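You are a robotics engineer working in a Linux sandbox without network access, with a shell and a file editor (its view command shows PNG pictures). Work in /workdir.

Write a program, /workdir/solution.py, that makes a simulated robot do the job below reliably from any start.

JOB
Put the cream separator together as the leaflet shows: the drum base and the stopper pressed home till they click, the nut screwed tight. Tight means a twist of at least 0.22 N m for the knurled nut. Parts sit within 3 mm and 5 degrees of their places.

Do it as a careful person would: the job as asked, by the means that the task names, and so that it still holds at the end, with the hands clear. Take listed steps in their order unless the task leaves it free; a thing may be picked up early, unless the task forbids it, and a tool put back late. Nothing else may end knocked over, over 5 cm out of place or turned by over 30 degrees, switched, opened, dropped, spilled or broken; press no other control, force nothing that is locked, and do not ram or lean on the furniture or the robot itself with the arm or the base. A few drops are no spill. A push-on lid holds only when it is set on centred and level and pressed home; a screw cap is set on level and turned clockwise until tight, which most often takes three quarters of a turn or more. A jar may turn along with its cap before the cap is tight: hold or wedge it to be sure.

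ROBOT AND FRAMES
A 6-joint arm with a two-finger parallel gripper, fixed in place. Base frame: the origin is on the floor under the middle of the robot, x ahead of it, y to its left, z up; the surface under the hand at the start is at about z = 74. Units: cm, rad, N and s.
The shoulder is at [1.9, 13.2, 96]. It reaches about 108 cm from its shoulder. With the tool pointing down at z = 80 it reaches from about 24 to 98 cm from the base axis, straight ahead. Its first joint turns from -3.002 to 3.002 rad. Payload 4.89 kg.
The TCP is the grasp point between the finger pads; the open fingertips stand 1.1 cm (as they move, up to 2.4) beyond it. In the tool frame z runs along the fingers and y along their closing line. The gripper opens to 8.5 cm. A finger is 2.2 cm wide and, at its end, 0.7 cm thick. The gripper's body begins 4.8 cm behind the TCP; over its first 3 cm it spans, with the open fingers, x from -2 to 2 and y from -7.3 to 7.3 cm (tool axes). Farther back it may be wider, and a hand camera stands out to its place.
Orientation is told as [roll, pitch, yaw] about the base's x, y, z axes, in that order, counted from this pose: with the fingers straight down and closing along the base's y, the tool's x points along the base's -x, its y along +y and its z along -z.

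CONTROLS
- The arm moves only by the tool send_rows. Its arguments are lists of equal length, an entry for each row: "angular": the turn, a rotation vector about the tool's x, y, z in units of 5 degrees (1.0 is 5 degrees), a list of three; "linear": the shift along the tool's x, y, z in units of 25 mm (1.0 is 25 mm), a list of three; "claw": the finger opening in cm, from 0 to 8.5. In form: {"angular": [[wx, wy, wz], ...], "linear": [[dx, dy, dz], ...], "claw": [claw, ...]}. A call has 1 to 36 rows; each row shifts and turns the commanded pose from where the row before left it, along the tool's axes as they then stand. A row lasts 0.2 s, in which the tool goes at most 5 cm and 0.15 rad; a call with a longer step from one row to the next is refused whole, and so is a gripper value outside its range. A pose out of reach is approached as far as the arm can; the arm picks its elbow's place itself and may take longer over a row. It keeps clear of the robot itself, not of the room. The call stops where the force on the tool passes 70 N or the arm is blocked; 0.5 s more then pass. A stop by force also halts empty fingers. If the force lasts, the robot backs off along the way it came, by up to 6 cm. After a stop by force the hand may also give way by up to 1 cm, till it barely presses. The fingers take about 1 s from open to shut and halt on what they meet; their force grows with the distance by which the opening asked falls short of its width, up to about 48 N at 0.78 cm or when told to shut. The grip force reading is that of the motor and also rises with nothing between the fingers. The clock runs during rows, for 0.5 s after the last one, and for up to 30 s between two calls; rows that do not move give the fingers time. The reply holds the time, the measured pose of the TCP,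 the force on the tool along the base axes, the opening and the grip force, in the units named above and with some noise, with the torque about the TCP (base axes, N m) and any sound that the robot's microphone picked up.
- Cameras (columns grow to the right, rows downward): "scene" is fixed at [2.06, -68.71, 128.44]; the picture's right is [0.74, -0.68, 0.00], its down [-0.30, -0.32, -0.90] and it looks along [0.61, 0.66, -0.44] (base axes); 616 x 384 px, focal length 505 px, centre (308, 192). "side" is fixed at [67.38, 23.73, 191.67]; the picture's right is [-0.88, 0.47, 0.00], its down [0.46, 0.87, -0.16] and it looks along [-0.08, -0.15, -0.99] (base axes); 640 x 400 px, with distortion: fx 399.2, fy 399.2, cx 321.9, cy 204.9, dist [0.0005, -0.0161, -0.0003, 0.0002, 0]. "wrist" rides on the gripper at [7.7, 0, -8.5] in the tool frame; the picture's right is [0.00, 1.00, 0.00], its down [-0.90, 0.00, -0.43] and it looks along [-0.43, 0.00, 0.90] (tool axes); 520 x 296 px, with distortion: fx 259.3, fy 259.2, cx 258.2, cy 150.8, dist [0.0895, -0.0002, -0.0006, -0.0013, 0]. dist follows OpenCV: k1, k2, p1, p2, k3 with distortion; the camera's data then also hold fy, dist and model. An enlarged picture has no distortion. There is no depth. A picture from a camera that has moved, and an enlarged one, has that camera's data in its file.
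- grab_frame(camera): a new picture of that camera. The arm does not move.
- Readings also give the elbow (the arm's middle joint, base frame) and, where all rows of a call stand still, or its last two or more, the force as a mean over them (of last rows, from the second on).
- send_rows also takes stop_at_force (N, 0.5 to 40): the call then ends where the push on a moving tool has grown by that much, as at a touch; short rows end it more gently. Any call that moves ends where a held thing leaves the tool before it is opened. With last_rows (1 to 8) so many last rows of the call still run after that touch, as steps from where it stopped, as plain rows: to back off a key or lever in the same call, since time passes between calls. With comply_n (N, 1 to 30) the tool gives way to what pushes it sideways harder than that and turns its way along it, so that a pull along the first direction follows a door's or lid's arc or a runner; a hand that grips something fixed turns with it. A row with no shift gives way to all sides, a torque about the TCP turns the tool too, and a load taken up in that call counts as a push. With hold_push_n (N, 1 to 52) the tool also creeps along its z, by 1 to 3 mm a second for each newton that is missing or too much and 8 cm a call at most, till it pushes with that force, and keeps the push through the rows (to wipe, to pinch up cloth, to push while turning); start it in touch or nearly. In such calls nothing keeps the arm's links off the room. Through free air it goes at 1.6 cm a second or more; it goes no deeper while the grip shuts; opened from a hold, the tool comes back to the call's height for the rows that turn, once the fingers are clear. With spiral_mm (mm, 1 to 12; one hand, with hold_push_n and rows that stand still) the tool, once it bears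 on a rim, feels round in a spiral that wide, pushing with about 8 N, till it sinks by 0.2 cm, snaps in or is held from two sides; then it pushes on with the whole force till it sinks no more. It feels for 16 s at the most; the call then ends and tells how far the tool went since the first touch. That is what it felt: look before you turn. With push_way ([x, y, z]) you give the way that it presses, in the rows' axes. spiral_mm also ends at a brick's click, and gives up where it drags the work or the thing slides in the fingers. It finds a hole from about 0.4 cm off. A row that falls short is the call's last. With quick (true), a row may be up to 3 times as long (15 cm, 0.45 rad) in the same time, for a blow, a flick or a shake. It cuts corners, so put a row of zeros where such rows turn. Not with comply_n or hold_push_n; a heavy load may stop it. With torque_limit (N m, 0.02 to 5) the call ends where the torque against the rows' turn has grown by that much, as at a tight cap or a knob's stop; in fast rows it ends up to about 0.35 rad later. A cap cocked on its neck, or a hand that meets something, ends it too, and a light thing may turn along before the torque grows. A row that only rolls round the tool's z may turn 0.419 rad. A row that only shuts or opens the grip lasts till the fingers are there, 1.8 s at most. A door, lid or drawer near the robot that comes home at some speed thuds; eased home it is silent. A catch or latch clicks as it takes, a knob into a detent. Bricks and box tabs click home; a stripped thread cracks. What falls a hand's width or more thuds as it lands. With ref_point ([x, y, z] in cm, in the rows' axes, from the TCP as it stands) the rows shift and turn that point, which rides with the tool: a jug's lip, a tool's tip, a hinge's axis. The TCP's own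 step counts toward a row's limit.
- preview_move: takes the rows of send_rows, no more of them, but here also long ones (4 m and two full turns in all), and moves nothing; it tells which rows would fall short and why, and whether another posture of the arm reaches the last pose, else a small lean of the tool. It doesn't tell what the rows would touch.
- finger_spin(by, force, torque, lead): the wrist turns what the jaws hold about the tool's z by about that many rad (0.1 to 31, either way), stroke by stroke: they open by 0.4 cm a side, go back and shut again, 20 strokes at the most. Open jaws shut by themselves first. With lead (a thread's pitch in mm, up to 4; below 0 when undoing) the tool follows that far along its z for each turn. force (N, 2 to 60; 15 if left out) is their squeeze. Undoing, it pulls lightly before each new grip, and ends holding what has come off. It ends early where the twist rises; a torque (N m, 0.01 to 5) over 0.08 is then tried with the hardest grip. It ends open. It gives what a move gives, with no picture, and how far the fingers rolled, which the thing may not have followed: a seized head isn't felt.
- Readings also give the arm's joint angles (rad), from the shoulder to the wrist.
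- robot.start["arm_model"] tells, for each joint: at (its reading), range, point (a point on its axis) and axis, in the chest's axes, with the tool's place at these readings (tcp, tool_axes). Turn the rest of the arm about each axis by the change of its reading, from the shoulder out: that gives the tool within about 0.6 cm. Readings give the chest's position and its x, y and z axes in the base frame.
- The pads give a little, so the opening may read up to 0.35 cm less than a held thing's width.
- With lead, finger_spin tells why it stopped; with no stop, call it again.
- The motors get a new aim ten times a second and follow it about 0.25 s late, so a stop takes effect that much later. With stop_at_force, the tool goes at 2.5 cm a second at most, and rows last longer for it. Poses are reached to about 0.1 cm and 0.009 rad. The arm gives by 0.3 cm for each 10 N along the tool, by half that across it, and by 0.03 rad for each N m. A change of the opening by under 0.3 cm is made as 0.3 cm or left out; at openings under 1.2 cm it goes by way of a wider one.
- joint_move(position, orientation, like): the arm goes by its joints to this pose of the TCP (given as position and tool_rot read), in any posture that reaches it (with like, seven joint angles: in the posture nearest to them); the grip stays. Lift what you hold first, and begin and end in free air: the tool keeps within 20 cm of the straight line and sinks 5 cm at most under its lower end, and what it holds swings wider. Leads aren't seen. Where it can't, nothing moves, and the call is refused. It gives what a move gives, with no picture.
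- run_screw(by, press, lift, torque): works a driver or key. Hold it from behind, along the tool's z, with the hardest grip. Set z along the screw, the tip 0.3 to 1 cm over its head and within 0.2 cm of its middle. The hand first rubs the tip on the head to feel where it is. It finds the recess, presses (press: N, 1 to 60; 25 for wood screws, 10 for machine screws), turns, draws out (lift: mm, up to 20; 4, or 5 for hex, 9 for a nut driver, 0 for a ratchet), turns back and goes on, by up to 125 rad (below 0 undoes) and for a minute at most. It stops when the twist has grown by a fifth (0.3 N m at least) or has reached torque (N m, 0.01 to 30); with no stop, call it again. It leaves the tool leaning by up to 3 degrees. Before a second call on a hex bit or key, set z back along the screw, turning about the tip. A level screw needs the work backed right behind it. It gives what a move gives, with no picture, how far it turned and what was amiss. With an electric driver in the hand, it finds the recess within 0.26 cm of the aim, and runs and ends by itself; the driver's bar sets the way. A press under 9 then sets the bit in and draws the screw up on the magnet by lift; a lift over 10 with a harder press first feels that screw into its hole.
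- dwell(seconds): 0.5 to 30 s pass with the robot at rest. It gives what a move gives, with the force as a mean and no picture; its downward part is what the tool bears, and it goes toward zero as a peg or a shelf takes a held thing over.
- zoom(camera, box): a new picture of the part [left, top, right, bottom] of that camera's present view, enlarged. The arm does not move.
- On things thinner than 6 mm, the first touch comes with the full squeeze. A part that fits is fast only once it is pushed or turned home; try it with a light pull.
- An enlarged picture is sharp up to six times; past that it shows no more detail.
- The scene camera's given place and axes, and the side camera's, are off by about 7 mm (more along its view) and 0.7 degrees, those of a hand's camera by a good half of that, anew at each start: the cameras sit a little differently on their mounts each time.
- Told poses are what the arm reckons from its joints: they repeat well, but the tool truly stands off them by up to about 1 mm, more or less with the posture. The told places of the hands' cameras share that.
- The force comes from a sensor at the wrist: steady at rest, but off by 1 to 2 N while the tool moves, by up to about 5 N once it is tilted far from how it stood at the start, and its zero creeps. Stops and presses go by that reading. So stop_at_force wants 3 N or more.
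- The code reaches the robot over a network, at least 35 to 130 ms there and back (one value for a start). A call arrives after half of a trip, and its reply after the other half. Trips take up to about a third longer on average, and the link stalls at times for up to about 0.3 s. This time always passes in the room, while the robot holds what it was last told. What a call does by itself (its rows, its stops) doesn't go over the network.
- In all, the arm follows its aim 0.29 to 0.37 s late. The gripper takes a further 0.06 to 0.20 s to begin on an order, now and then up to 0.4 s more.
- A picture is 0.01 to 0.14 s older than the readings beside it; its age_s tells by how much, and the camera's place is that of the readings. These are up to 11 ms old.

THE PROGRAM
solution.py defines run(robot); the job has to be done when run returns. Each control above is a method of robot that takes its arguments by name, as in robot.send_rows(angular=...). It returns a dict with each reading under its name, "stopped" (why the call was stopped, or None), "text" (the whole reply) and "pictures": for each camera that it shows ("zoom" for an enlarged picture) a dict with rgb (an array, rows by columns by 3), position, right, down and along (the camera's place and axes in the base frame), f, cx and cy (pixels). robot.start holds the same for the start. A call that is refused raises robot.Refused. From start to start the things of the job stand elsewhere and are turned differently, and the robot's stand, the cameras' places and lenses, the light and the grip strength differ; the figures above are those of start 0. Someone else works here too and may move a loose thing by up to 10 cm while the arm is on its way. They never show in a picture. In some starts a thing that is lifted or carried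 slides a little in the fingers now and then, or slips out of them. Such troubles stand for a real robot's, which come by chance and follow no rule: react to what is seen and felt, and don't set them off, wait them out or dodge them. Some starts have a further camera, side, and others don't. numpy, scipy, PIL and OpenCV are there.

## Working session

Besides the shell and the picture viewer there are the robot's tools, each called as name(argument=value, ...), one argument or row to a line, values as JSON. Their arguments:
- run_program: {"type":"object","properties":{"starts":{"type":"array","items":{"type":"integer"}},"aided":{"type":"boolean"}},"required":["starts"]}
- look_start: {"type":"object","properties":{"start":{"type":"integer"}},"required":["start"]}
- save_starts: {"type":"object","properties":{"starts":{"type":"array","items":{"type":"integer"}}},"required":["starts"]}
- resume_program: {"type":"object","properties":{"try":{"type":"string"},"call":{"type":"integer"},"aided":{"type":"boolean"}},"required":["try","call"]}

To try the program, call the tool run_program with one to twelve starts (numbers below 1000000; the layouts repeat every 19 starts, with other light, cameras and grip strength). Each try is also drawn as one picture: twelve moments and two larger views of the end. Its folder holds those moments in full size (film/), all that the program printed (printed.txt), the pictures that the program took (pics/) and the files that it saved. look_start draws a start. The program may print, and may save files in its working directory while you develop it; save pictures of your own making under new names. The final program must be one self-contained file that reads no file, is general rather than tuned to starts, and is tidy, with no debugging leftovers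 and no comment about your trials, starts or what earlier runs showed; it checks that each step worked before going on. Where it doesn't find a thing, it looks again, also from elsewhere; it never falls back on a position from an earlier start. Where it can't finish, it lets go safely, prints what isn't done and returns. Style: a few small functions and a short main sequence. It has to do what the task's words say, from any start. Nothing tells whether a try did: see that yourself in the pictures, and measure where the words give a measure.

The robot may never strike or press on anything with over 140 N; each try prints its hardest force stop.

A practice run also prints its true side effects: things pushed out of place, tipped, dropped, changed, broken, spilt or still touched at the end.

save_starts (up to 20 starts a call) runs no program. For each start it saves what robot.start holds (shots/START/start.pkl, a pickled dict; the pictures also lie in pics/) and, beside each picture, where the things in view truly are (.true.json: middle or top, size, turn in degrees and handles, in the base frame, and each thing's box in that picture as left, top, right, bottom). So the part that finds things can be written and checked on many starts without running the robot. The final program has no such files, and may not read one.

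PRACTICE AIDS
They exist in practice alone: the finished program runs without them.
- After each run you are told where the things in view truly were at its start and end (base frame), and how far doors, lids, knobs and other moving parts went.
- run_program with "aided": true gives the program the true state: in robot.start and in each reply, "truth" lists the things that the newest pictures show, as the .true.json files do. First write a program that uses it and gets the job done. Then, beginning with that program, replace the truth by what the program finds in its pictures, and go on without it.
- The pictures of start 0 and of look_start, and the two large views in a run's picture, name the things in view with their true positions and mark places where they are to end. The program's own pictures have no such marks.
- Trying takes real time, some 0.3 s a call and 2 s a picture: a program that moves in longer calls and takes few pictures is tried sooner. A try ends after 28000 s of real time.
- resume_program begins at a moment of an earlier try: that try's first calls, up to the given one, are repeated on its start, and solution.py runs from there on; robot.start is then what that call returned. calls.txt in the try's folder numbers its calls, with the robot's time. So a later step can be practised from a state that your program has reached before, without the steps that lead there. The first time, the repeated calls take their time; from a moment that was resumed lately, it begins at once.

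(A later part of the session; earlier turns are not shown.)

```bash
cd /workdir && cat src/g_job.py
```

```text
# ---------------------------------------------------------------- the leaflet's steps

Step = namedtuple("Step", "name level drop turn", defaults=[0, None])
Step.__doc__ = """A part, the height of its foot over the housing's, the height over its seat at which it is let go and,
for a spout, its bearing from the cord in degrees."""
STEPS = [
    Step("drum base", 8.35),
    Step("sealing ring", 8.92, 1.33),
    *[Step("cone disc", 9.13 + 0.375 * k, max(1.4 - 0.375 * k, 0.1)) for k in range(7)],
    Step("top disc", 11.73, 0.1),
    Step("hood", 9.29),
    Step("nut", 15.35),
    Step("skim milk spout", 7.87, turn=110),
    Step("cream spout", 12.88, turn=-110),
    Step("float chamber", 16.27),
    Step("float", 17.6),
    Step("milk bowl", 19.27),
    Step("stopper", 20.25),
]
Survey = namedtuple("Survey", "spacing margin slant")
SURVEYS = [Survey((24, 34), (11, 20), 0), Survey((18, 26), (8, 12), 15), Survey((18, 26), (14, 25), -15)]
CLICKING, TIGHT, ATTEMPTS = ("drum base", "stopper"), 0.33, 20


class Worker:
    """Looks, reaches and handles; `held` is the part in the hand, in the tool frame."""

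    def __init__(self, robot):
        self.arm = Arm(robot)
        self.eye, self.bench = Eye(self.arm), Bench(74.0)
        self.held, self.grip, self.last_seen, self.fast = None, None, None, False
        self.shunned, self.todo = [], list(STEPS)

    # -- moving

    def balls(self):
        balls = hand_balls(max(self.arm.width, self.arm.claw))
        if self.held:
            balls = np.r_[balls, np.insert(apply(self.held.T, self.held.shape.hull()), 3, 0.3, axis=1)]
        return balls

    def travel(self, goal):
        self.arm.move(*plan_route(self.arm, self.bench, goal, self.balls()), goal, step=2.5 if self.held else 4.0)

    def go_to_see(self, target, distance, yaw, slants):
        """Takes the camera to the first free place from which it sees the target; tells whether there was one."""
        poses = [self.eye.aimed(target, distance + farther, yaw + turn, np.radians(slant))
                 for turn in (0, 0.8, -0.8, 1.6, -1.6) for farther in (0, 3) for slant in slants]
        free = np.flatnonzero(room(self.arm, self.bench, poses, self.balls())[0] > 2.5)
        if len(free):
            self.travel(poses[free[0]])
        return len(free) > 0

    # -- looking

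    def look_down(self, spot, slant=0):
        slants = slant + np.array([0, 8, -8, 16, -16, 24, 32, 40])
        return self.go_to_see(spot, 56, 0.7 * np.arctan2(spot[1], spot[0] - self.arm.shoulder[0]), slants)

    def look_about(self, spot):
        return [self.eye.wide() for slant in (15, -15) if self.look_down(spot, slant)]

    def survey(self, spacing, margin, slant):
        return [self.eye.wide() for spot in self.bench.spots(spacing, margin) if self.look_down(spot, slant)]

    def close_up(self, thing, margin=0.8):
        return self.eye.close_up(apply(thing.T, thing.shape.hull(margin)))

    def get_bearings(self):
        """Measures the table, finds the housing, sets the camera right on it and takes stock of the parts."""
        bench = self.bench
        self.arm.claw = 8.5
        self.arm.move(raised(self.arm.aim, max(bench.table + 38 - self.arm.aim[2, 3], 0)))
        overview = [self.eye.zoom(np.r_[0, 0, self.eye.size]) for y in (22, -22)
                    if self.go_to_see(np.array([50, y, bench.table]), 60, 0, (0, 8))]
        self.eye.balance(overview, bench.spots(1, 0))
        bench.measure_table(overview)
        views = []
        for survey in SURVEYS:
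            views += self.survey(*survey)
            bench.measure_table(views + overview)
            bench.fixtures = find_leaflet(views, bench.table)
            bench.stack = find(views, "housing", 1, bench.spots(TILE, 2), bench.fixtures)
            if bench.stack:
                break
        else:
            raise Trouble("the housing is not to be seen")
        bench.stack = [self.measure_housing(bench.stack[0])]
        bench.table = bench.stack[0].T[2, 3]
        bench.take_stock(views, self.todo)

    def measure_housing(self, housing):
        views, top = [], apply(housing.T, (0, 0, housing.shape.height))
        stands = [(15, 40, 0, 0), (16, 12, -4, 0), (18, -18, 0, 0), (38, -15, 0, 12), (38, 12, -10, 0), (38, 35, 0, -12)]
        for k, yaw in enumerate((-1.8, -0.6, 0.6, 1.8)):
            for distance, slant, *aside in stands[k % 2::2][::(-1) ** k]:
                if self.go_to_see(top + apply(pose(yaw=yaw), (*aside, 0)), distance, yaw, [slant]):
                    views.append(self.close_up(housing, 1.5))
        housing = calibrate(self.eye, views, housing)
        lugs = search(views, Thing("lugs", housing.T), (0, 0, 0, 0, 0, np.pi / 2), 0.1, [housing])[0]
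        lugs = fit(views, lugs, (0, 0, 0, 0, 0, 0.02), [housing])[0]
        label = ring(6.35, 4, 60)[0][26:35]
        return max((housing.moved(lugs.T @ pose(yaw=yaw)) for yaw in (0, np.pi)), key=lambda guess: sum(
            view.share_of("blue", apply(guess.T, label)[showing(view, apply(guess.T, label), [guess])]) for view in views))

    def recount(self, views):
        """Brings the loose parts up to date. One that turns up in a new place counts once it is made out from close by."""
        bench = self.bench
        bench.forget_gone(views)
        for name in bench.EASIEST_FIRST:
            missing = bench.missing(name, self.todo)
            for part in find(views, name, missing and missing + 2, bench.spots(TILE, 2), bench.things, dropped=True):
                if bench.missing(name, self.todo) and self.study(part):
                    bench.note_supports(views, [part])

    def locate(self, step):
        """A loose part for the step. Looks where one went missing and, if none is known, all over and from elsewhere;
        then for one that lies askew, and last for one that has come to lie on the separator."""
        def parts():
            return [part for part in bench.loose if part.name == step.name]
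        bench = self.bench
        for survey in [None, *SURVEYS]:
            if survey or self.last_seen is not None:
                views = self.survey(*survey) if survey else self.look_about(np.r_[self.last_seen, bench.table])
                self.recount(views)
                if not parts():
                    any(self.study(guess, LIKELY) for guess in bench.strays(views, step.name))
            if survey and not parts():
                self.study(Thing(step.name, self.seat(step)), LIKELY)
            if parts():
                return min(parts(), key=lambda part: apart(part.T, bench.stack[0].T))
        raise Trouble(f"the {step.name} is not to be seen")

    def look_round(self, thing, yaw, slants, extra):
        """Close-ups of a thing at several slants."""
        hull = thing.shape.hull()
        target, distance = apply(thing.T, (hull.min(0) + hull.max(0)) / 2), 10 + 2.4 * hull[:, 0].max() + extra
        return [self.close_up(thing, 1.5) for slant in slants if self.go_to_see(target, distance, yaw, (slant, 12))]

    def study(self, part, enough=DOUBTFUL):
        """Looks at a part from more sides, sets its pose right or forgets it, and tells whether it is there."""
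        bench, yaw, cover = self.bench, self.arm.yaw, self.bench.but(part)
        bench.loose += [part] * (part not in bench.things)
        views = self.look_round(part, yaw, (35, -10), 8) + self.look_round(part, yaw - np.copysign(1.4, yaw), (30,), 8)
        foot = apply(part.T, part.shape.hull())[:, 2].min()
        seen, share = best_rest(views, part, cover, foot if foot > bench.table + 6 else bench.table)
        note("study", views, seen, share, cover, part)
        part.T, there = seen.T, share >= enough and not bench.taken(seen, part)
        if not there:
            bench.forget(part)
        return there

    def sight(self, part):
        """Sets a loose part's pose right from close by."""
        views, cover = [self.close_up(part, 1.5)], self.bench.but(part)
        seen, share = match(views, part, cover, 1.2)
        note("sight", views, seen, share, cover, part)
        if share > SURE:
            part.T = seen.T
        elif not self.study(part):
            raise Trouble(f"the {part.name} is not where it was")

    def check_hold(self):
        """Sees how the held part sits in the fingers."""
        part, cover = self.held.moved(self.arm.T @ self.held.T), self.bench.things
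        views = [self.close_up(part, 1.2)]
        seen, share = match(views, part, cover, 0.24, 0.36, 0, 0.12)
        if share < SURE:
            seen, share = max((seen, share), match(views, part, cover, 0.6, 0.9, 0.2, 0.2), key=lambda pair: pair[1])
        note("hold", views, seen, share, cover, part)
        if share < LIKELY:
            raise Trouble(f"the {part.name} doesn't sit right in the fingers")
        self.held = seen.moved(inverse(self.arm.T) @ seen.T)

    def inspect(self, step):
        """Looks at the separator, from a second side if need be. Returns the step's part as it is seen there, or None."""
        bench, part, place = self.bench, Thing(step.name, self.seat(step)), STEPS.index(step) + 1
        cover, level = [thing for thing in bench.stack if thing.name != step.name], part.T[2, 3]
        over = max(thing.T[2, 3] + thing.shape.height for thing in cover) - level
        yaw, slants = (heading(part.T) + np.pi, (45, 25)) if step.turn else (self.arm.yaw, (28, -5))
        bench.stack[place:place + 1] = bench.stack[place:place + 1] or [part]
        for side in (0, 1.2 if wrap(yaw) < 0 else -1.2):
            views = self.look_round(part, yaw + side, slants, max(over - part.shape.height / 2, 0.3 * part.shape.height))
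            guess, rise = aim_pipe(views, part, cover), np.clip(over, 1, 8)
            fits = [match(views, guess, cover, 0.45, 0.15)]
            if fits[0][1] < SURE:
                fits.append(match(views, guess.moved(raised(guess.T, rise / 2)), cover, 0.4, rise / 2, 0.3))
                fits.append(match_askew(views, guess, cover, 1.8, rise, 0.3))
            seen, share = max(fits, key=lambda pair: pair[1])
            note("inspect", views, seen, share, cover, part)
            if share > LIKELY and seen.T[2, 3] > level - 0.2:
                bench.stack[place] = seen
                return seen
        return None

    # -- handling

    def seat(self, step):
        return self.bench.stack[0].T @ pose((0, 0, step.level), np.radians(step.turn or 0))

    def goals(self, step, part):
        """The poses in which the part may be set on. Discs keep their bearing, so that they nest alike."""
        seat = raised(self.seat(step), step.drop)
        if step.name == "stopper":
            seat[:2, 3] = self.bench.stack[STEPS.index(step)].T[:2, 3]
        if step.turn is not None:
            return [seat]
        turns = [0] if "disc" in step.name else np.radians(range(0, 360, 30))
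        return [pose(seat[:3, 3], heading(part.T) + turn) for turn in turns]

    def approach(self, part, goals):
        """Brings the hand over a part, with a close look on the way. Returns the plan for taking it."""
        arm = self.arm
        for seen in (False, True):
            plan = plan_grasp(arm, self.bench, part, goals, self.shunned)
            if plan is None:
                raise Trouble(f"there is no room to take the {part.name}")
            hover, arm.claw = drawn_back(part.T @ plan.grasp, HOVER), plan.grip.opening
            if np.linalg.norm(twist(inverse(arm.aim) @ hover) * np.repeat((1, 6), 3)) > 1.5:
                self.travel(hover)
            if not seen:
                self.sight(part)
        return plan

    def pick(self, part, goals):
        """Takes the part up; returns the goal that suits the grasp."""
        arm, self.last_seen = self.arm, part.middle[:2]
        plan = self.approach(part, goals)
        T, self.grip = part.T @ plan.grasp, plan.grip
        self.shunned.append(T)
        self.bench.forget(part)
        arm.settle(drawn_back(T, 3.5))
        touched = arm.feel(T, 6)
        if np.linalg.norm(arm.T[:3, 3] - T[:3, 3]) > (0.3 if touched else 0.6):
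            raise Trouble(f"the fingers don't get to the {part.name}")
        if touched:
            arm.move(raised(arm.aim, 0.08))
        if not 0.3 * self.grip.width < arm.grip(self.grip.width if self.grip.inside else 0) < self.grip.width + 0.5:
            raise Trouble(f"the fingers missed the {part.name}")
        self.held = part.moved(inverse(arm.T) @ part.T)
        arm.move(raised(arm.aim, 4), step=1)
        self.check_hold()
        return plan.goal

    def carry_over(self, goal):
        """Brings the held part right over its goal, just clear of the separator."""
        over = raised(goal, max(self.bench.top() + 1.5 - goal[2, 3], 1.5))
        self.travel(over @ inverse(self.held.T))
        self.check_hold()
        self.arm.settle(over @ inverse(self.held.T))

    def height_over(self, goal):
        return (self.arm.T @ self.held.T)[2, 3] - goal[2, 3]

    def lower(self, goal, force=6):
        return self.arm.feel(goal @ inverse(self.held.T), force)

    def slide_on(self, goal, slack, force=12, spirals=(3, 3, 4)):
        """Lowers the held part to within `slack` of the goal, giving way sideways and feeling round if it bears on a rim.
        Returns by how much it falls short."""
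        arm = self.arm
        self.lower(goal)
        note("lowered", self.height_over(goal), arm)
        for options in [{"comply_n": 2}] + [{"spiral_mm": size} for size in spirals]:
            if self.height_over(goal) > slack:
                arm.press(force, 6, **options)
                note("pressed", self.height_over(goal), arm)
            if self.height_over(goal) > slack:
                arm.move(raised(arm.aim, 0.5))
                self.lower(pose(np.r_[(arm.T @ self.held.T)[:2, 3] - goal[:2, 3], 0] / 2) @ goal)
                note("on", self.height_over(goal), arm)
        return self.height_over(goal) - slack

    def push_in(self, step, goal):
        """Finds the socket of a part that clicks, trying round about without dragging it along, and presses it home."""
        arm = self.arm
        for aside in [np.zeros(3), *ring(0.5, 0, 6)[0]]:
            spot = shifted(goal, aside - 0.2 * UP)
            arm.move(raised(spot, self.height_over(spot) + 0.4) @ inverse(self.held.T))
            if self.slide_on(spot, 0.9, spirals=()) < 0:
                break
            arm.move(raised(arm.aim, 0.4))
        else:
            raise Trouble(f"the {step.name} doesn't go into its socket")
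        arm.press(20, 6, comply_n=2)
        note("in hand", self.height_over(goal), self.arm)
        self.let_go()
        if "snap" not in arm.heard:
            self.click_home(step, goal)
        self.fast = True

    def let_go(self, opening=None):
        arm = self.arm
        arm.grip(0 if self.held and self.grip.inside else opening or arm.width + self.grip.play)
        self.held = None
        arm.move(drawn_back(arm.aim, HOVER), step=1.5)

    def click_home(self, step, goal):
        """Presses on the part's top with shut fingers, harder and harder, until it clicks."""
        arm, top = self.arm, apply(goal, (0, 0, SHAPES[step.name].height))
        T = drawn_back(tool_pose(top, arm.yaw), tip_reach(0))
        arm.claw = 0.0
        arm.move(raised(arm.aim, 2), raised(T, 6))
        arm.settle(raised(T, 2))
        arm.feel(raised(T, -0.3))
        for force in (15, 25, 35, 45, 52):
            if "snap" not in arm.heard:
                arm.press(force)
                note("click", force, arm.T[2, 3] - T[2, 3], arm)
        arm.move(raised(T, 4), step=1.5)
        if "snap" not in arm.heard:
            raise Trouble(f"the {step.name} didn't click")

    def screw_tight(self, goal):
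        arm = self.arm
        self.lower(raised(goal, 0.4), 4)
        note("nut on", self.height_over(goal), arm)
        for _ in range(4):
            reply = arm.read(arm.robot.finger_spin(by=25, force=20, torque=TIGHT, lead=1.5))
            arm.aim, arm.claw = arm.T, arm.width
            note("spun", self.height_over(goal), arm)
            self.fast = "torque asked" in (reply["stopped"] or "")
            if self.fast:
                break
        self.let_go(self.grip.opening)

    def lay_ring(self, level):
        """Lowers the ring with its far side dipped into the groove first, as the fingers don't fit in there."""
        pinch = apply(level @ inverse(self.held.T), (0, 0, tip_reach(0.5) - 0.5))
        across = unit((level[:3, 3] - pinch) * [1, 1, 0])
        dipped = nudge(np.r_[pinch + 0.08 * across, np.radians(7) * np.cross(UP, across)]) @ shifted(level, -pinch)
        self.lower(raised(level, 2.5))
        self.arm.settle(raised(dipped, 1.8) @ inverse(self.held.T), step=1)
        if self.lower(raised(dipped, -0.3), 3):
            self.arm.move(raised(self.arm.aim, 0.15))
        note("ring", self.height_over(dipped), self.arm)
        self.let_go(1.2)

    def tamp_ring(self, seat, seen):
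        """Presses the high side of a cocked ring into the groove with the corner of one finger."""
        arm, high = self.arm, np.arctan2(-seen.T[1, 2], -seen.T[0, 2])
        corner, balls = tool_pose((0, 0, 0.45), 0, np.radians(42)) @ pose((1.1, 0, -tip_reach(1.8))), hand_balls(1.8)
        poses = [pose(seat[:3, 3], high - side * np.pi / 2) @ shifted(corner, (0, side * 4.3, 0)) for side in (-1, 1)]
        T = max(poses, key=lambda T: room(arm, self.bench, [raised(T, 3), drawn_back(T, HOVER)], balls, seen)[0].min())
        arm.claw = 1.8
        self.travel(raised(T, 9))
        arm.settle(raised(T, 2.5))
        arm.feel(T, 4)
        note("tamp", arm.T[2, 3] - T[2, 3], arm)
        arm.move(raised(T, 9))

    def tamp_disc(self, seat, seen):
        """Presses a disc that hangs askew down onto the others, with a fingertip on its high and on its low side."""
        arm, high = self.arm, np.arctan2(-seen.T[1, 2], -seen.T[0, 2])
        top = seat[:3, 3] + seen.shape.height * UP
        poses = [drawn_back(tool_pose(top, high + side * np.pi / 2), tip_reach(2)) for side in (-1, 1)]
        T = min(poses, key=lambda T: abs(arm.posture(T).spin))
        arm.claw = 3.2
        self.travel(raised(T, self.bench.top() + 2 - top[2]))
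        arm.settle(raised(T, seen.T[2, 3] - seat[2, 3] + 0.8), step=1)
        arm.grip(2.1)
        arm.feel(raised(T, -0.3), 4)
        note("tamp", arm.T[2, 3] - T[2, 3], arm)
        arm.grip(3.2)
        arm.move(raised(T, 8), step=1.5)

    def set_on(self, step, goal):
        if goal is None:
            raise Trouble(f"the {step.name} can only be set on from a better place")
        self.carry_over(goal)
        self.arm.heard = ""
        if step.name == "sealing ring":
            self.lay_ring(goal)
        elif step.name == "nut":
            self.screw_tight(goal)
        elif step.name in CLICKING:
            self.push_in(step, goal)
        else:
            disc = "disc" in step.name
            if (self.slide_on(goal, 0.5, 6, (3,)) if disc else self.slide_on(raised(goal, -0.2), 0.35)) > 0.4:
                raise Trouble(f"the {step.name} doesn't go onto its seat")
            self.let_go()

    def seated(self, step, part, slack=0.2):
        seat = self.seat(step)
        return apart(part.T, seat) < slack and abs(part.T[2, 3] - seat[2, 3]) < 0.22 and lean(part.T) < np.radians(4)

    def in_place(self, step, part, slack=0.2):
        turned = step.turn and abs(wrap(heading(part.T) - heading(self.seat(step)))) > np.radians(2)
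        return self.seated(step, part, slack) and not turned

    def lead(self, part, ways):
        """Takes hold of a part on the separator and leads it along that way of the tool which has most room."""
        def ease(way):
            poses = [drawn_back(way[0], HOVER), *way, drawn_back(way[-1], HOVER)]
            return min(room(arm, self.bench, poses, hand_balls(arm.claw), part)[0].min(), 1.5) + way[0][2, 2] ** 2
        arm = self.arm
        arm.claw = 4.0
        way = max(ways, key=ease)
        self.travel(drawn_back(way[0], HOVER))
        arm.settle(way[0], step=1)
        arm.grip(0)
        arm.settle(*way[1:], step=0.5)
        note("led", arm)
        self.let_go(4.0)

    def swing_spout(self, step, spout):
        """Takes a spout by its pipe and leads it round to its bearing and into the middle."""
        seat, pipe = self.seat(step), spout.moved(np.eye(4)).pipe
        end = apply(pipe.T, (0, 0, pipe.shape.height - 1.3))
        holds = [drawn_back(tool_pose(end, yaw, np.cos(yaw) * tilt), tip_reach(2) - 1)
                 for yaw in (0, np.pi) for tilt in np.radians(range(0, 76, 15))]
        off, turn = (spout.T - seat)[:3, 3] * [1, 1, 0], wrap(heading(spout.T) - heading(seat))
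        stages = [shifted(seat @ pose(yaw=left * turn), left * off) for left in np.linspace(1, 0, int(abs(turn) / 0.15) + 2)]
        self.lead(spout, [[stage @ hold for stage in stages] for hold in holds])

    def centre_bowl(self, bowl):
        """Takes the bowl by the stopper and sets it in the middle."""
        off = (self.bench.stack[0].T - bowl.T)[:3, 3] * [1, 1, 0]
        knob = apply(self.seat(STEPS[-1]), (0, 0, 6.7)) - off
        T = drawn_back(tool_pose(knob, self.arm.yaw), tip_reach(2.4))
        self.lead(bowl, [[T, shifted(T, off + 0.1 * UP), shifted(T, off)]])

    def put_down(self, step):
        """Sets the held part down on a free spot of the table, so that it is easy to take again."""
        arm, bench, held = self.arm, self.bench, self.held
        if apart(arm.T @ held.T, bench.stack[0].T) < 3:
            arm.move(raised(arm.aim, max(bench.top() + 1.5 - (arm.T @ held.T)[2, 3], 0)), step=1)
        T = plan_put_down(arm, bench, held, self.balls(), lambda part: self.goals(step, part)) @ inverse(held.T)
        self.travel(raised(T, 4))
        arm.feel(raised(T, -1), 4)
        self.last_seen = (T @ held.T)[:2, 3]
        self.let_go()

    def recover(self, step):
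        """Frees the hand after something went wrong, and notes where the part was last."""
        arm = self.arm
        arm.rest()
        if self.held and arm.width > 0.3 * self.grip.width:
            self.put_down(step)
        else:
            if self.held:
                self.last_seen = (arm.T @ self.held.T)[:2, 3]
            self.held, arm.claw = None, max(arm.claw, arm.width + 1.5 * (arm.claw == 0))
            arm.move(drawn_back(arm.aim, 3), step=1.5)

    def work_at(self, step, on_top):
        """Does what the step needs next. `on_top` is its part, if that was seen on the separator."""
        seat = self.seat(step)
        if on_top and step.name == "sealing ring" and on_top.T[2, 3] < seat[2, 3] + 1.5:
            self.tamp_ring(seat, on_top)
        elif on_top and "disc" in step.name and apart(on_top.T, seat) < 0.8:
            self.tamp_disc(seat, on_top)
        elif on_top and step.turn and self.seated(step, on_top, 0.35):
            self.swing_spout(step, on_top)
        else:
            if not on_top:
                del self.bench.stack[STEPS.index(step) + 1:]
            part = on_top or self.locate(step)
            self.set_on(step, self.pick(part, self.goals(step, part)))
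        self.last_seen = seat[:2, 3]

    def done(self, step, on_top):
        if step.name in CLICKING:
            return self.fast
        return on_top and self.in_place(step, on_top) and (self.fast or step.name != "nut")

    def install(self, step):
        """Works at a step until its part is seen to sit right and, where it has to be fast, is heard or felt to be so."""
        self.shunned, self.last_seen, self.fast, troubles = [], None, False, [None]
        while len(troubles) <= ATTEMPTS:
            try:
                if troubles[-1]:
                    self.recover(step)
                near = self.last_seen is not None and np.linalg.norm(self.last_seen - self.seat(step)[:2, 3]) < 7
                on_top = self.inspect(step) if near else None
                if self.done(step, on_top):
                    return
                if not self.fast:
                    self.work_at(step, on_top)
                troubles.append(None)
            except Trouble as trouble:
                note("trouble", self.arm)
                troubles.append(str(trouble))
                if troubles[-4:].count(troubles[-1]) == 4 and not self.held:
                    raise
                print(f"Going over it again, as {trouble}.")
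        raise Trouble(f"the {step.name} could not be put in place")

    def square_up(self, step):
        """Sets a spout or the bowl right if it has shifted under the later parts. Tells whether it is seen to sit right."""
        for slack in (0.15, 0.18, 0.22, 0.25):
            part = self.inspect(step)
            if part is None or self.in_place(step, part, slack):
                return part is not None
            if step.turn:
                self.swing_spout(step, part)
            else:
                self.centre_bowl(part)
        return False

    def stand_clear(self):
        """Sets down what the hand holds, right below if there is no better way, and takes the hand up and away."""
        arm = self.arm
        if self.held:
            with contextlib.suppress(Trouble):
                self.recover(self.todo[0])
        if self.held:
            arm.feel(raised(arm.aim, self.bench.table - arm.aim[2, 3]), 4)
            self.let_go()
        arm.move(raised(arm.aim, np.clip(self.bench.table + 42 - arm.aim[2, 3], 0, 25)))


def run(robot):
    worker = Worker(robot)
    try:
        worker.get_bearings()
        note("bench", worker)
        while worker.todo:
            worker.install(worker.todo[0])
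            worker.todo.pop(0)
        amiss = [step.name for step in STEPS if (step.turn or step.name == "milk bowl") and not worker.square_up(step)]
        print(f"Not seen to sit right in the end: {', '.join(amiss)}." if amiss else "The separator is put together.")
    except (Trouble, robot.Refused) as trouble:
        print(f"Stopped, as {trouble}. Not put on: {', '.join(step.name for step in worker.todo) or 'nothing'}.")
    try:
        worker.stand_clear()
    except (Trouble, robot.Refused) as trouble:
        print(f"The hand is not clear, as {trouble}.")
```

```bash
cd /workdir && ./final.sh && awk 'length>124' solution.py | wc -l && (python3 -m pyflakes solution.py 2>&1 | head) ; grep -n "note\b\|DISTURB\|pickle\|open(" solution.py; wc -l solution.py; cat src/a_arm.py src/b_eye.py
```

```text
1
python3.13: No module named pyflakes
1598 solution.py
"""Assembles the cream separator. Units: cm, rad, N. Poses are 4x4 matrices in the base frame."""
import contextlib
import itertools
from collections import namedtuple
from types import SimpleNamespace

import cv2
import numpy as np
from scipy import ndimage
from scipy.spatial.transform import Rotation

UP = np.array([0.0, 0.0, 1.0])
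FINGERS_DOWN = np.diag([-1.0, 1.0, -1.0, 1.0])


class Trouble(Exception):
    """A step did not work out."""


# ---------------------------------------------------------------- geometry

def pose(at=(0, 0, 0), yaw=0.0, pitch=0.0, roll=0.0):
    T = np.eye(4)
    T[:3, :3] = Rotation.from_euler("xyz", [roll, pitch, yaw]).as_matrix()
    T[:3, 3] = at
    return T


def tool_pose(at, yaw=0.0, pitch=0.0, roll=0.0):
    return pose(at, yaw, pitch, roll) @ FINGERS_DOWN


def nudge(step):
    """The pose for a shift (first three numbers) and a rotation vector (last three)."""
    T = pose(step[:3])
    T[:3, :3] = Rotation.from_rotvec(step[3:]).as_matrix()
    return T


def twist(T):
    return np.r_[T[:3, 3], Rotation.from_matrix(T[:3, :3]).as_rotvec()]


def shifted(T, by):
    return pose(by) @ T


def raised(T, by):
    return shifted(T, by * UP)


def drawn_back(T, by):
    return T @ pose((0, 0, -by))


def apply(T, points):
    return np.asarray(points, float) @ T[:3, :3].T + T[:3, 3]


def inverse(T):
    return np.linalg.inv(T)


def unit(v):
    return v / np.maximum(np.linalg.norm(v, axis=-1, keepdims=True), 1e-12)


def wrap(angle):
    return (angle + np.pi) % (2 * np.pi) - np.pi


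def lean(T):
    """Angle between a pose's z axis and the vertical."""
    return np.arccos(np.clip(T[2, 2], -1, 1))


def heading(T):
    return np.arctan2(T[1, 0], T[0, 0])


def apart(A, B):
    """Horizontal distance between two poses."""
    return np.linalg.norm(A[:2, 3] - B[:2, 3])


def tip_reach(width):
    """How far the fingertips stand beyond the TCP at this opening."""
    return np.interp(width, [0, 1.2, 2.5, 4, 5.5, 7, 8.5], [2.41, 2.45, 2.41, 2.27, 2.03, 1.66, 1.1])


# ---------------------------------------------------------------- arm

class Arm:
    FLANGE, WRIST_LINK, SIDESTEP, UPPER, FORE = 24.2, 10.0, 13.4, 42.5, 39.2

    def __init__(self, robot):
        self.robot = robot
        self.shoulder = np.add(robot.start["chest position"], robot.start["arm_model"]["point"][0])
        self.claw = min(robot.start["width"], 8.5)
        self.heard = ""
        self.read(robot.start)
        self.aim = self.T

    def read(self, reply):
        roll, pitch, yaw = reply["tool_rot"]
        self.T = tool_pose(reply["position"], yaw, pitch, roll)
        self.width = reply["width"]
        self.force = np.array(reply.get("mean force", reply["force"]), float)
        self.reply = reply
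        self.heard += reply["text"]
        return reply

    def posture(self, T):
        """Where the arm's joints stand for a tool pose, and whether it is in easy reach."""
        x, y, z, at = T[:3].T
        wrist = at - self.FLANGE * z
        off = wrist - self.shoulder
        radius = np.hypot(*off[:2])
        swing = np.arctan2(off[1], off[0]) - np.arcsin(min(self.SIDESTEP / radius, 1))
        ahead, left = np.array([np.cos(swing), np.sin(swing), 0]), np.array([-np.sin(swing), np.cos(swing), 0])
        link = unit(np.cross(z, left))
        knuckle = wrist - self.WRIST_LINK * link
        span = knuckle - self.SIDESTEP * left - self.shoulder
        length = np.linalg.norm(span)
        rise = np.arctan2(span[2], span @ ahead) + np.arccos(
            np.clip((self.UPPER ** 2 + length ** 2 - self.FORE ** 2) / (2 * self.UPPER * length), -1, 1))
        spin = np.arctan2(y @ link, -x @ link)
        elbow = self.shoulder + self.UPPER * (np.cos(rise) * ahead + np.sin(rise) * UP)
        return SimpleNamespace(
            swing=swing, spin=spin, chain=[elbow, self.shoulder + span, knuckle, wrist],
            ok=18 < length < self.UPPER + self.FORE - 1 and span @ ahead > 12 and abs(spin) < 2.9 and abs(z @ left) < 0.9)

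    def angles(self, T):
        """Yaw, pitch and roll of a tool pose, with the yaw counted within the wrist's travel."""
        roll, pitch, yaw = Rotation.from_matrix((T @ FINGERS_DOWN)[:3, :3]).as_euler("xyz")
        stand = self.posture(T)
        return np.array([stand.swing - stand.spin + wrap(yaw - stand.swing + stand.spin), pitch, roll])

    @property
    def yaw(self):
        return self.angles(self.aim)[0]

    def way(self, A, B, step, swing=0.13):
        """Evenly spaced poses from A (left out) to B."""
        a, b = np.r_[A[:3, 3], self.angles(A)], np.r_[B[:3, 3], self.angles(B)]
        count = int(np.ceil(max(np.linalg.norm((b - a)[:3]) / step, np.abs((b - a)[3:]).sum() / swing, 1)))
        return [tool_pose(q[:3], *q[3:]) for q in np.linspace(a, b, count + 1)[1:]]

    def follow(self, poses, **options):
        """Sends the poses as rows; returns why the arm stopped early, or None."""
        steps = [twist(inverse(A) @ B) for A, B in zip([self.aim] + poses, poses)]
        for first in range(0, len(steps), 36):
            batch = np.array(steps[first:first + 36])
            reply = self.read(self.robot.send_rows(
                linear=(batch[:, :3] / 2.5).tolist(), angular=(np.degrees(batch[:, 3:]) / 5).tolist(),
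                claw=[float(self.claw)] * len(batch), **options))
            if reply["stopped"]:
                self.aim = self.T
                return reply["stopped"]
        self.aim = self.T if "hold_push_n" in options else poses[-1]
        return None

    def move(self, *goals, step=4.0):
        """Goes through the goals in free air and comes to rest. Tells whether it ended right at the last one."""
        poses = [self.aim]
        for goal in goals:
            poses += self.way(poses[-1], goal, step) + [goal]
        stopped = self.follow(poses[1:] + [goals[-1]])
        if stopped:
            raise Trouble("the arm was stopped on its way: " + stopped)
        error = twist(inverse(self.aim) @ self.T)
        close = np.linalg.norm(error[:3]) < 0.09 and np.linalg.norm(error[3:]) < 0.008
        self.aim = self.aim @ nudge(error * (0.3 if close else 1))
        return close

    def settle(self, *goals, step=4.0):
        """A move that takes out its remaining error."""
        self.move(*goals, step=step) or self.move(goals[-1]) or self.move(goals[-1])

    def feel(self, goal, force=5.0, step=0.5):
        """Goes toward the goal until something is touched; tells whether it was."""
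        return bool(self.follow(self.way(self.aim, goal, step) + [goal] * 2, stop_at_force=force))

    def press(self, force, rows=8, **options):
        """Pushes straight down with this force for a while."""
        return self.follow([self.aim] * rows, hold_push_n=force, push_way=(-self.aim[2, :3]).tolist(), **options)

    def grip(self, claw):
        self.claw = float(np.clip(claw, 0, 8.5))
        self.follow([self.aim])
        return self.width

    def rest(self, seconds=0.6):
        self.read(self.robot.dwell(seconds=seconds))


# ---------------------------------------------------------------- camera

class View:
    """An undistorted picture of the wrist camera."""

    def __init__(self, picture, eye):
        self.eye, self.rgb, self.f = eye, picture["rgb"], picture["f"]
        self.centre = np.array([picture["cx"], picture["cy"]]) - 0.5
        self.told = camera_pose(picture)
        self.tool, self.width = eye.arm.T, eye.arm.width
        smooth = cv2.GaussianBlur(np.sqrt(self.rgb.astype(np.float32) / 255), (0, 0), 0.8)
        self.gradient = [cv2.Sobel(smooth, cv2.CV_32F, *order) / 8 for order in ((1, 0), (0, 1))]
        self.cache = {}

    @property
    def T(self):
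        return self.told @ self.eye.correction

    def project(self, points):
        local = apply(inverse(self.T), points)
        return local[..., :2] / np.maximum(local[..., 2:], 1e-3) * self.f + self.centre

    def pixels_per_cm(self, point):
        return self.f / np.linalg.norm(point - self.T[:3, 3])

    def inside(self, uv, margin=2):
        return np.all((uv > margin) & (uv < np.array(self.rgb.shape[1::-1]) - 1 - margin), axis=-1)

    def trace(self, points, tangents):
        """Pixels and picture normals of points on edges."""
        uv = self.project(points)
        along = unit(self.project(points + 0.01 * tangents) - uv)
        return uv, along[..., ::-1] * [1, -1]

    def contrast(self, uv, normals):
        """Strength of the edge with the given normal at each pixel (rows of pixels, one normal a row)."""
        gx, gy = (cv2.remap(g, uv.astype(np.float32), None, cv2.INTER_LINEAR) for g in self.gradient)
        nx, ny = normals[:, None, :1], normals[:, None, 1:]
        return np.maximum(np.linalg.norm(gx * nx + gy * ny, axis=-1) - np.linalg.norm(gy * nx - gx * ny, axis=-1), 0)

    def edge_offsets(self, uv, normals, reach):
        """How far along each normal the nearest clear edge lies; NaN where there is none."""
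        t = np.arange(-reach - 0.5, reach + 0.6, 0.5)
        strength = self.contrast(uv[:, None] + t[:, None] * normals[:, None], normals)
        low, mid, high = strength[:, :-2], strength[:, 1:-1], strength[:, 2:]
        peaks = (mid >= low) & (mid > high) & (mid > 0.006)
        rows, best = np.arange(len(uv)), (peaks * np.sqrt(mid) * (1 - 0.6 * (t[1:-1] / t[-1]) ** 2)).argmax(1)
        low, mid, high = low[rows, best], mid[rows, best], high[rows, best]
        offsets = t[best + 1] + 0.25 * (low - high) / np.minimum(low - 2 * mid + high, -1e-9)
        return np.where(peaks[rows, best], offsets, np.nan)

    def edge_maps(self, slack):
        """Thin edges sorted into eight directions, each spread over `slack` pixels."""
        if slack not in self.cache:
            gx, gy = self.gradient
            xx, yy, xy = (gx * gx).sum(2), (gy * gy).sum(2), (gx * gy).sum(2)
            angle, size = 0.5 * np.arctan2(2 * xy, xx - yy), np.sqrt(np.hypot(xx - yy, 2 * xy))
            v, u = np.indices(size.shape, dtype=np.float32)
            beside = [cv2.remap(size, u + s * np.cos(angle), v + s * np.sin(angle), cv2.INTER_LINEAR) for s in (-1, 1)]
            strength = np.clip(size / 0.02 - 0.2, 0, 1) * (size >= np.maximum(*beside))
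            spread = np.ones((2 * slack + 1,) * 2, np.uint8)
            self.cache[slack] = np.stack([cv2.GaussianBlur(cv2.dilate(
                strength * (np.cos(2 * angle - k * np.pi / 4) > 0.75), spread), (0, 0), 0.7 * slack) for k in range(8)])
            self.cache[slack][:, [0, -1]] = self.cache[slack][:, :, [0, -1]] = 0
        return self.cache[slack]

    def pixels(self, points, shifts):
        """Row and column of the points, for each of the shifts."""
        back = inverse(self.T)
        x, y, z = np.float32(apply(back, points).T[:, None]) + np.float32(back[:3, :3] @ shifts.T)[..., None]
        return tuple(np.int32(self.f * q / z + (c + 0.5)).clip(0, n - 1)
                     for q, c, n in zip((y, x), self.centre[::-1], self.rgb.shape))

    def edge_scores(self, points, tangents, shifts, step):
        """For each shift (rows) and point (columns), how well an edge there lies on one of the picture."""
        maps = self.edge_maps(max(1, int(round(0.5 * step * self.pixels_per_cm(points.mean(0))))))
        normals = self.trace(points, tangents)[1]
        bins = np.round(np.arctan2(normals[:, 1], normals[:, 0]) * 8 / np.pi).astype(int) % 8
        return maps[(bins, *self.pixels(points, shifts))]

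    def tones(self):
        """The logarithms of red, green and blue."""
        return np.log(cv2.GaussianBlur(self.rgb.astype(np.float32), (0, 0), 0.7) + 4)

    def sample(self, image, points):
        """An image's values at those of the points that are in view."""
        uv = self.project(points)
        u, v = np.round(uv[self.inside(uv)]).astype(int).T
        return image[v, u]

    def tint(self, colour):
        """The pixels of a colour, judged against the wood of the table."""
        if colour not in self.cache:
            red, green, blue = (self.tones() - self.eye.cast).transpose(2, 0, 1)
            warm, sunny = red - green, green - blue
            wood = (warm > 0.09) & (warm < 0.45) & (sunny > 0.01) & (sunny < 0.45)
            light, glow, brown = (v - np.median(v[wood] if wood.mean() > 0.05 else v) for v in (green, red, red - blue))
            grey = (warm > -0.13) & (np.abs(sunny) < 0.23) & ((warm < 0.13) | (brown < -0.15))
            bluish = (warm < -0.12) & (sunny < -0.2)
            self.cache.update(
                wood=wood, blue=bluish, red=(warm > 0.42) & (sunny < 0.2), yellow=(sunny > 0.45) & (sunny - warm > 0.3),
                pale=grey & (light > -0.25), white=grey & (light > 0.33), dark=(glow < -0.35) & (brown < -0.17) & ~bluish)
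        return self.cache[colour]

    def share_of(self, colour, points):
        """The share of the points that show in this colour."""
        tinted = self.sample(self.tint(colour), points)
        return tinted.sum() / max(len(tinted), 1)

    def share_round(self, colour, points, reach):
        """The share of this colour in a band round the points' outline, `reach` cm wide."""
        uv = np.int32(self.project(points).clip(-2000, 2000))
        band, outline = np.zeros(self.rgb.shape[:2], np.uint8), cv2.convexHull(uv)
        cv2.polylines(band, [outline], True, 1, int(2 * reach * self.pixels_per_cm(points.mean(0))) + 1)
        cv2.fillPoly(band, [outline], 0)
        return self.tint(colour)[band > 0].sum() / max(band.sum(), 1)

    def behind_fingers(self, points):
        """Which points the gripper hides."""
        eye, local = apply(inverse(self.tool), self.T[:3, 3]), apply(inverse(self.tool), points)
        hidden = np.zeros(len(points), bool)
        for x in np.linspace(-1.3, 1.3, 6):
            part = (x - eye[0]) / np.minimum(local[:, 0] - eye[0], -1e-6)
            at = eye + part[:, None] * (local - eye)
            back, out = tip_reach(self.width) - at[:, 2], np.abs(at[:, 1]) - self.width / 2
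            thickness = np.interp(back, [1.2, 1.8, 4, 6], [0.9, 1.7, 2.4, 7])
            hidden |= (part < 1) & (back > -0.15) & (out > -0.08) & (out < thickness)
        return hidden


def camera_pose(picture):
    T = pose(picture["position"])
    T[:3, :3] = Rotation.from_matrix(np.array([picture["right"], picture["down"], picture["along"]]).T).as_matrix()
    return T


class Eye:
    """The wrist camera, with the corrections of its told mounting and of its colours."""

    WOOD = (0.185, 0, -0.16)  # the table's tones in neutral light, less its green

    def __init__(self, arm):
        self.arm, self.lens = arm, arm.robot.start["pictures"]["wrist"]
        self.size = np.array(self.lens["rgb"].shape[1::-1])
        self.mount = inverse(arm.T) @ camera_pose(self.lens)
        self.correction, self.cast = np.eye(4), np.zeros(3)

    def balance(self, views, points):
        """Measures the colour cast on the table's wood, which shows at many of the points."""
        tones = np.concatenate([view.sample(view.tones(), points) for view in views])
        tones -= tones[:, 1:2]
        self.cast = np.median(tones[tones[:, 0] > np.percentile(tones[:, 0], 75) - 0.08], 0) - self.WOOD

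    def zoom(self, box):
        reply = self.arm.robot.zoom(camera="wrist", box=[int(round(b)) for b in box])
        return View(reply["pictures"]["zoom"], self)

    def close_up(self, points):
        """The largest sharp picture that holds the points."""
        local = apply(inverse(self.arm.T @ self.mount @ self.correction), points)
        uv = local[:, :2] / np.maximum(local[:, 2:], 1) * self.lens["f"] + [self.lens["cx"], self.lens["cy"]]
        low, high = np.clip(uv.min(0), 0, self.size), np.clip(uv.max(0), 0, self.size)
        span = self.size * np.clip(((high - low) / self.size).max(), 1 / 6, 1)
        corner = np.clip((low + high - span) / 2, 0, self.size - span)
        return self.zoom(np.r_[corner, corner + span])

    def wide(self):
        """The part of the picture that the fingers leave free."""
        return self.zoom(np.r_[0.2, 0, 0.8, 0.6] * np.tile(self.size, 2))

    def aimed(self, target, distance, yaw, slant):
        """The tool pose that puts the target in the middle of the wide picture, seen at a slant from the vertical."""
        sight = self.mount[:3, :3] @ unit(np.array([0, -0.24, 1]))
        T = tool_pose((0, 0, 0), yaw, np.arctan2(-sight[0], sight[2]) - slant)
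        return shifted(T, target - apply(T, self.mount[:3, 3] + distance * sight))
```

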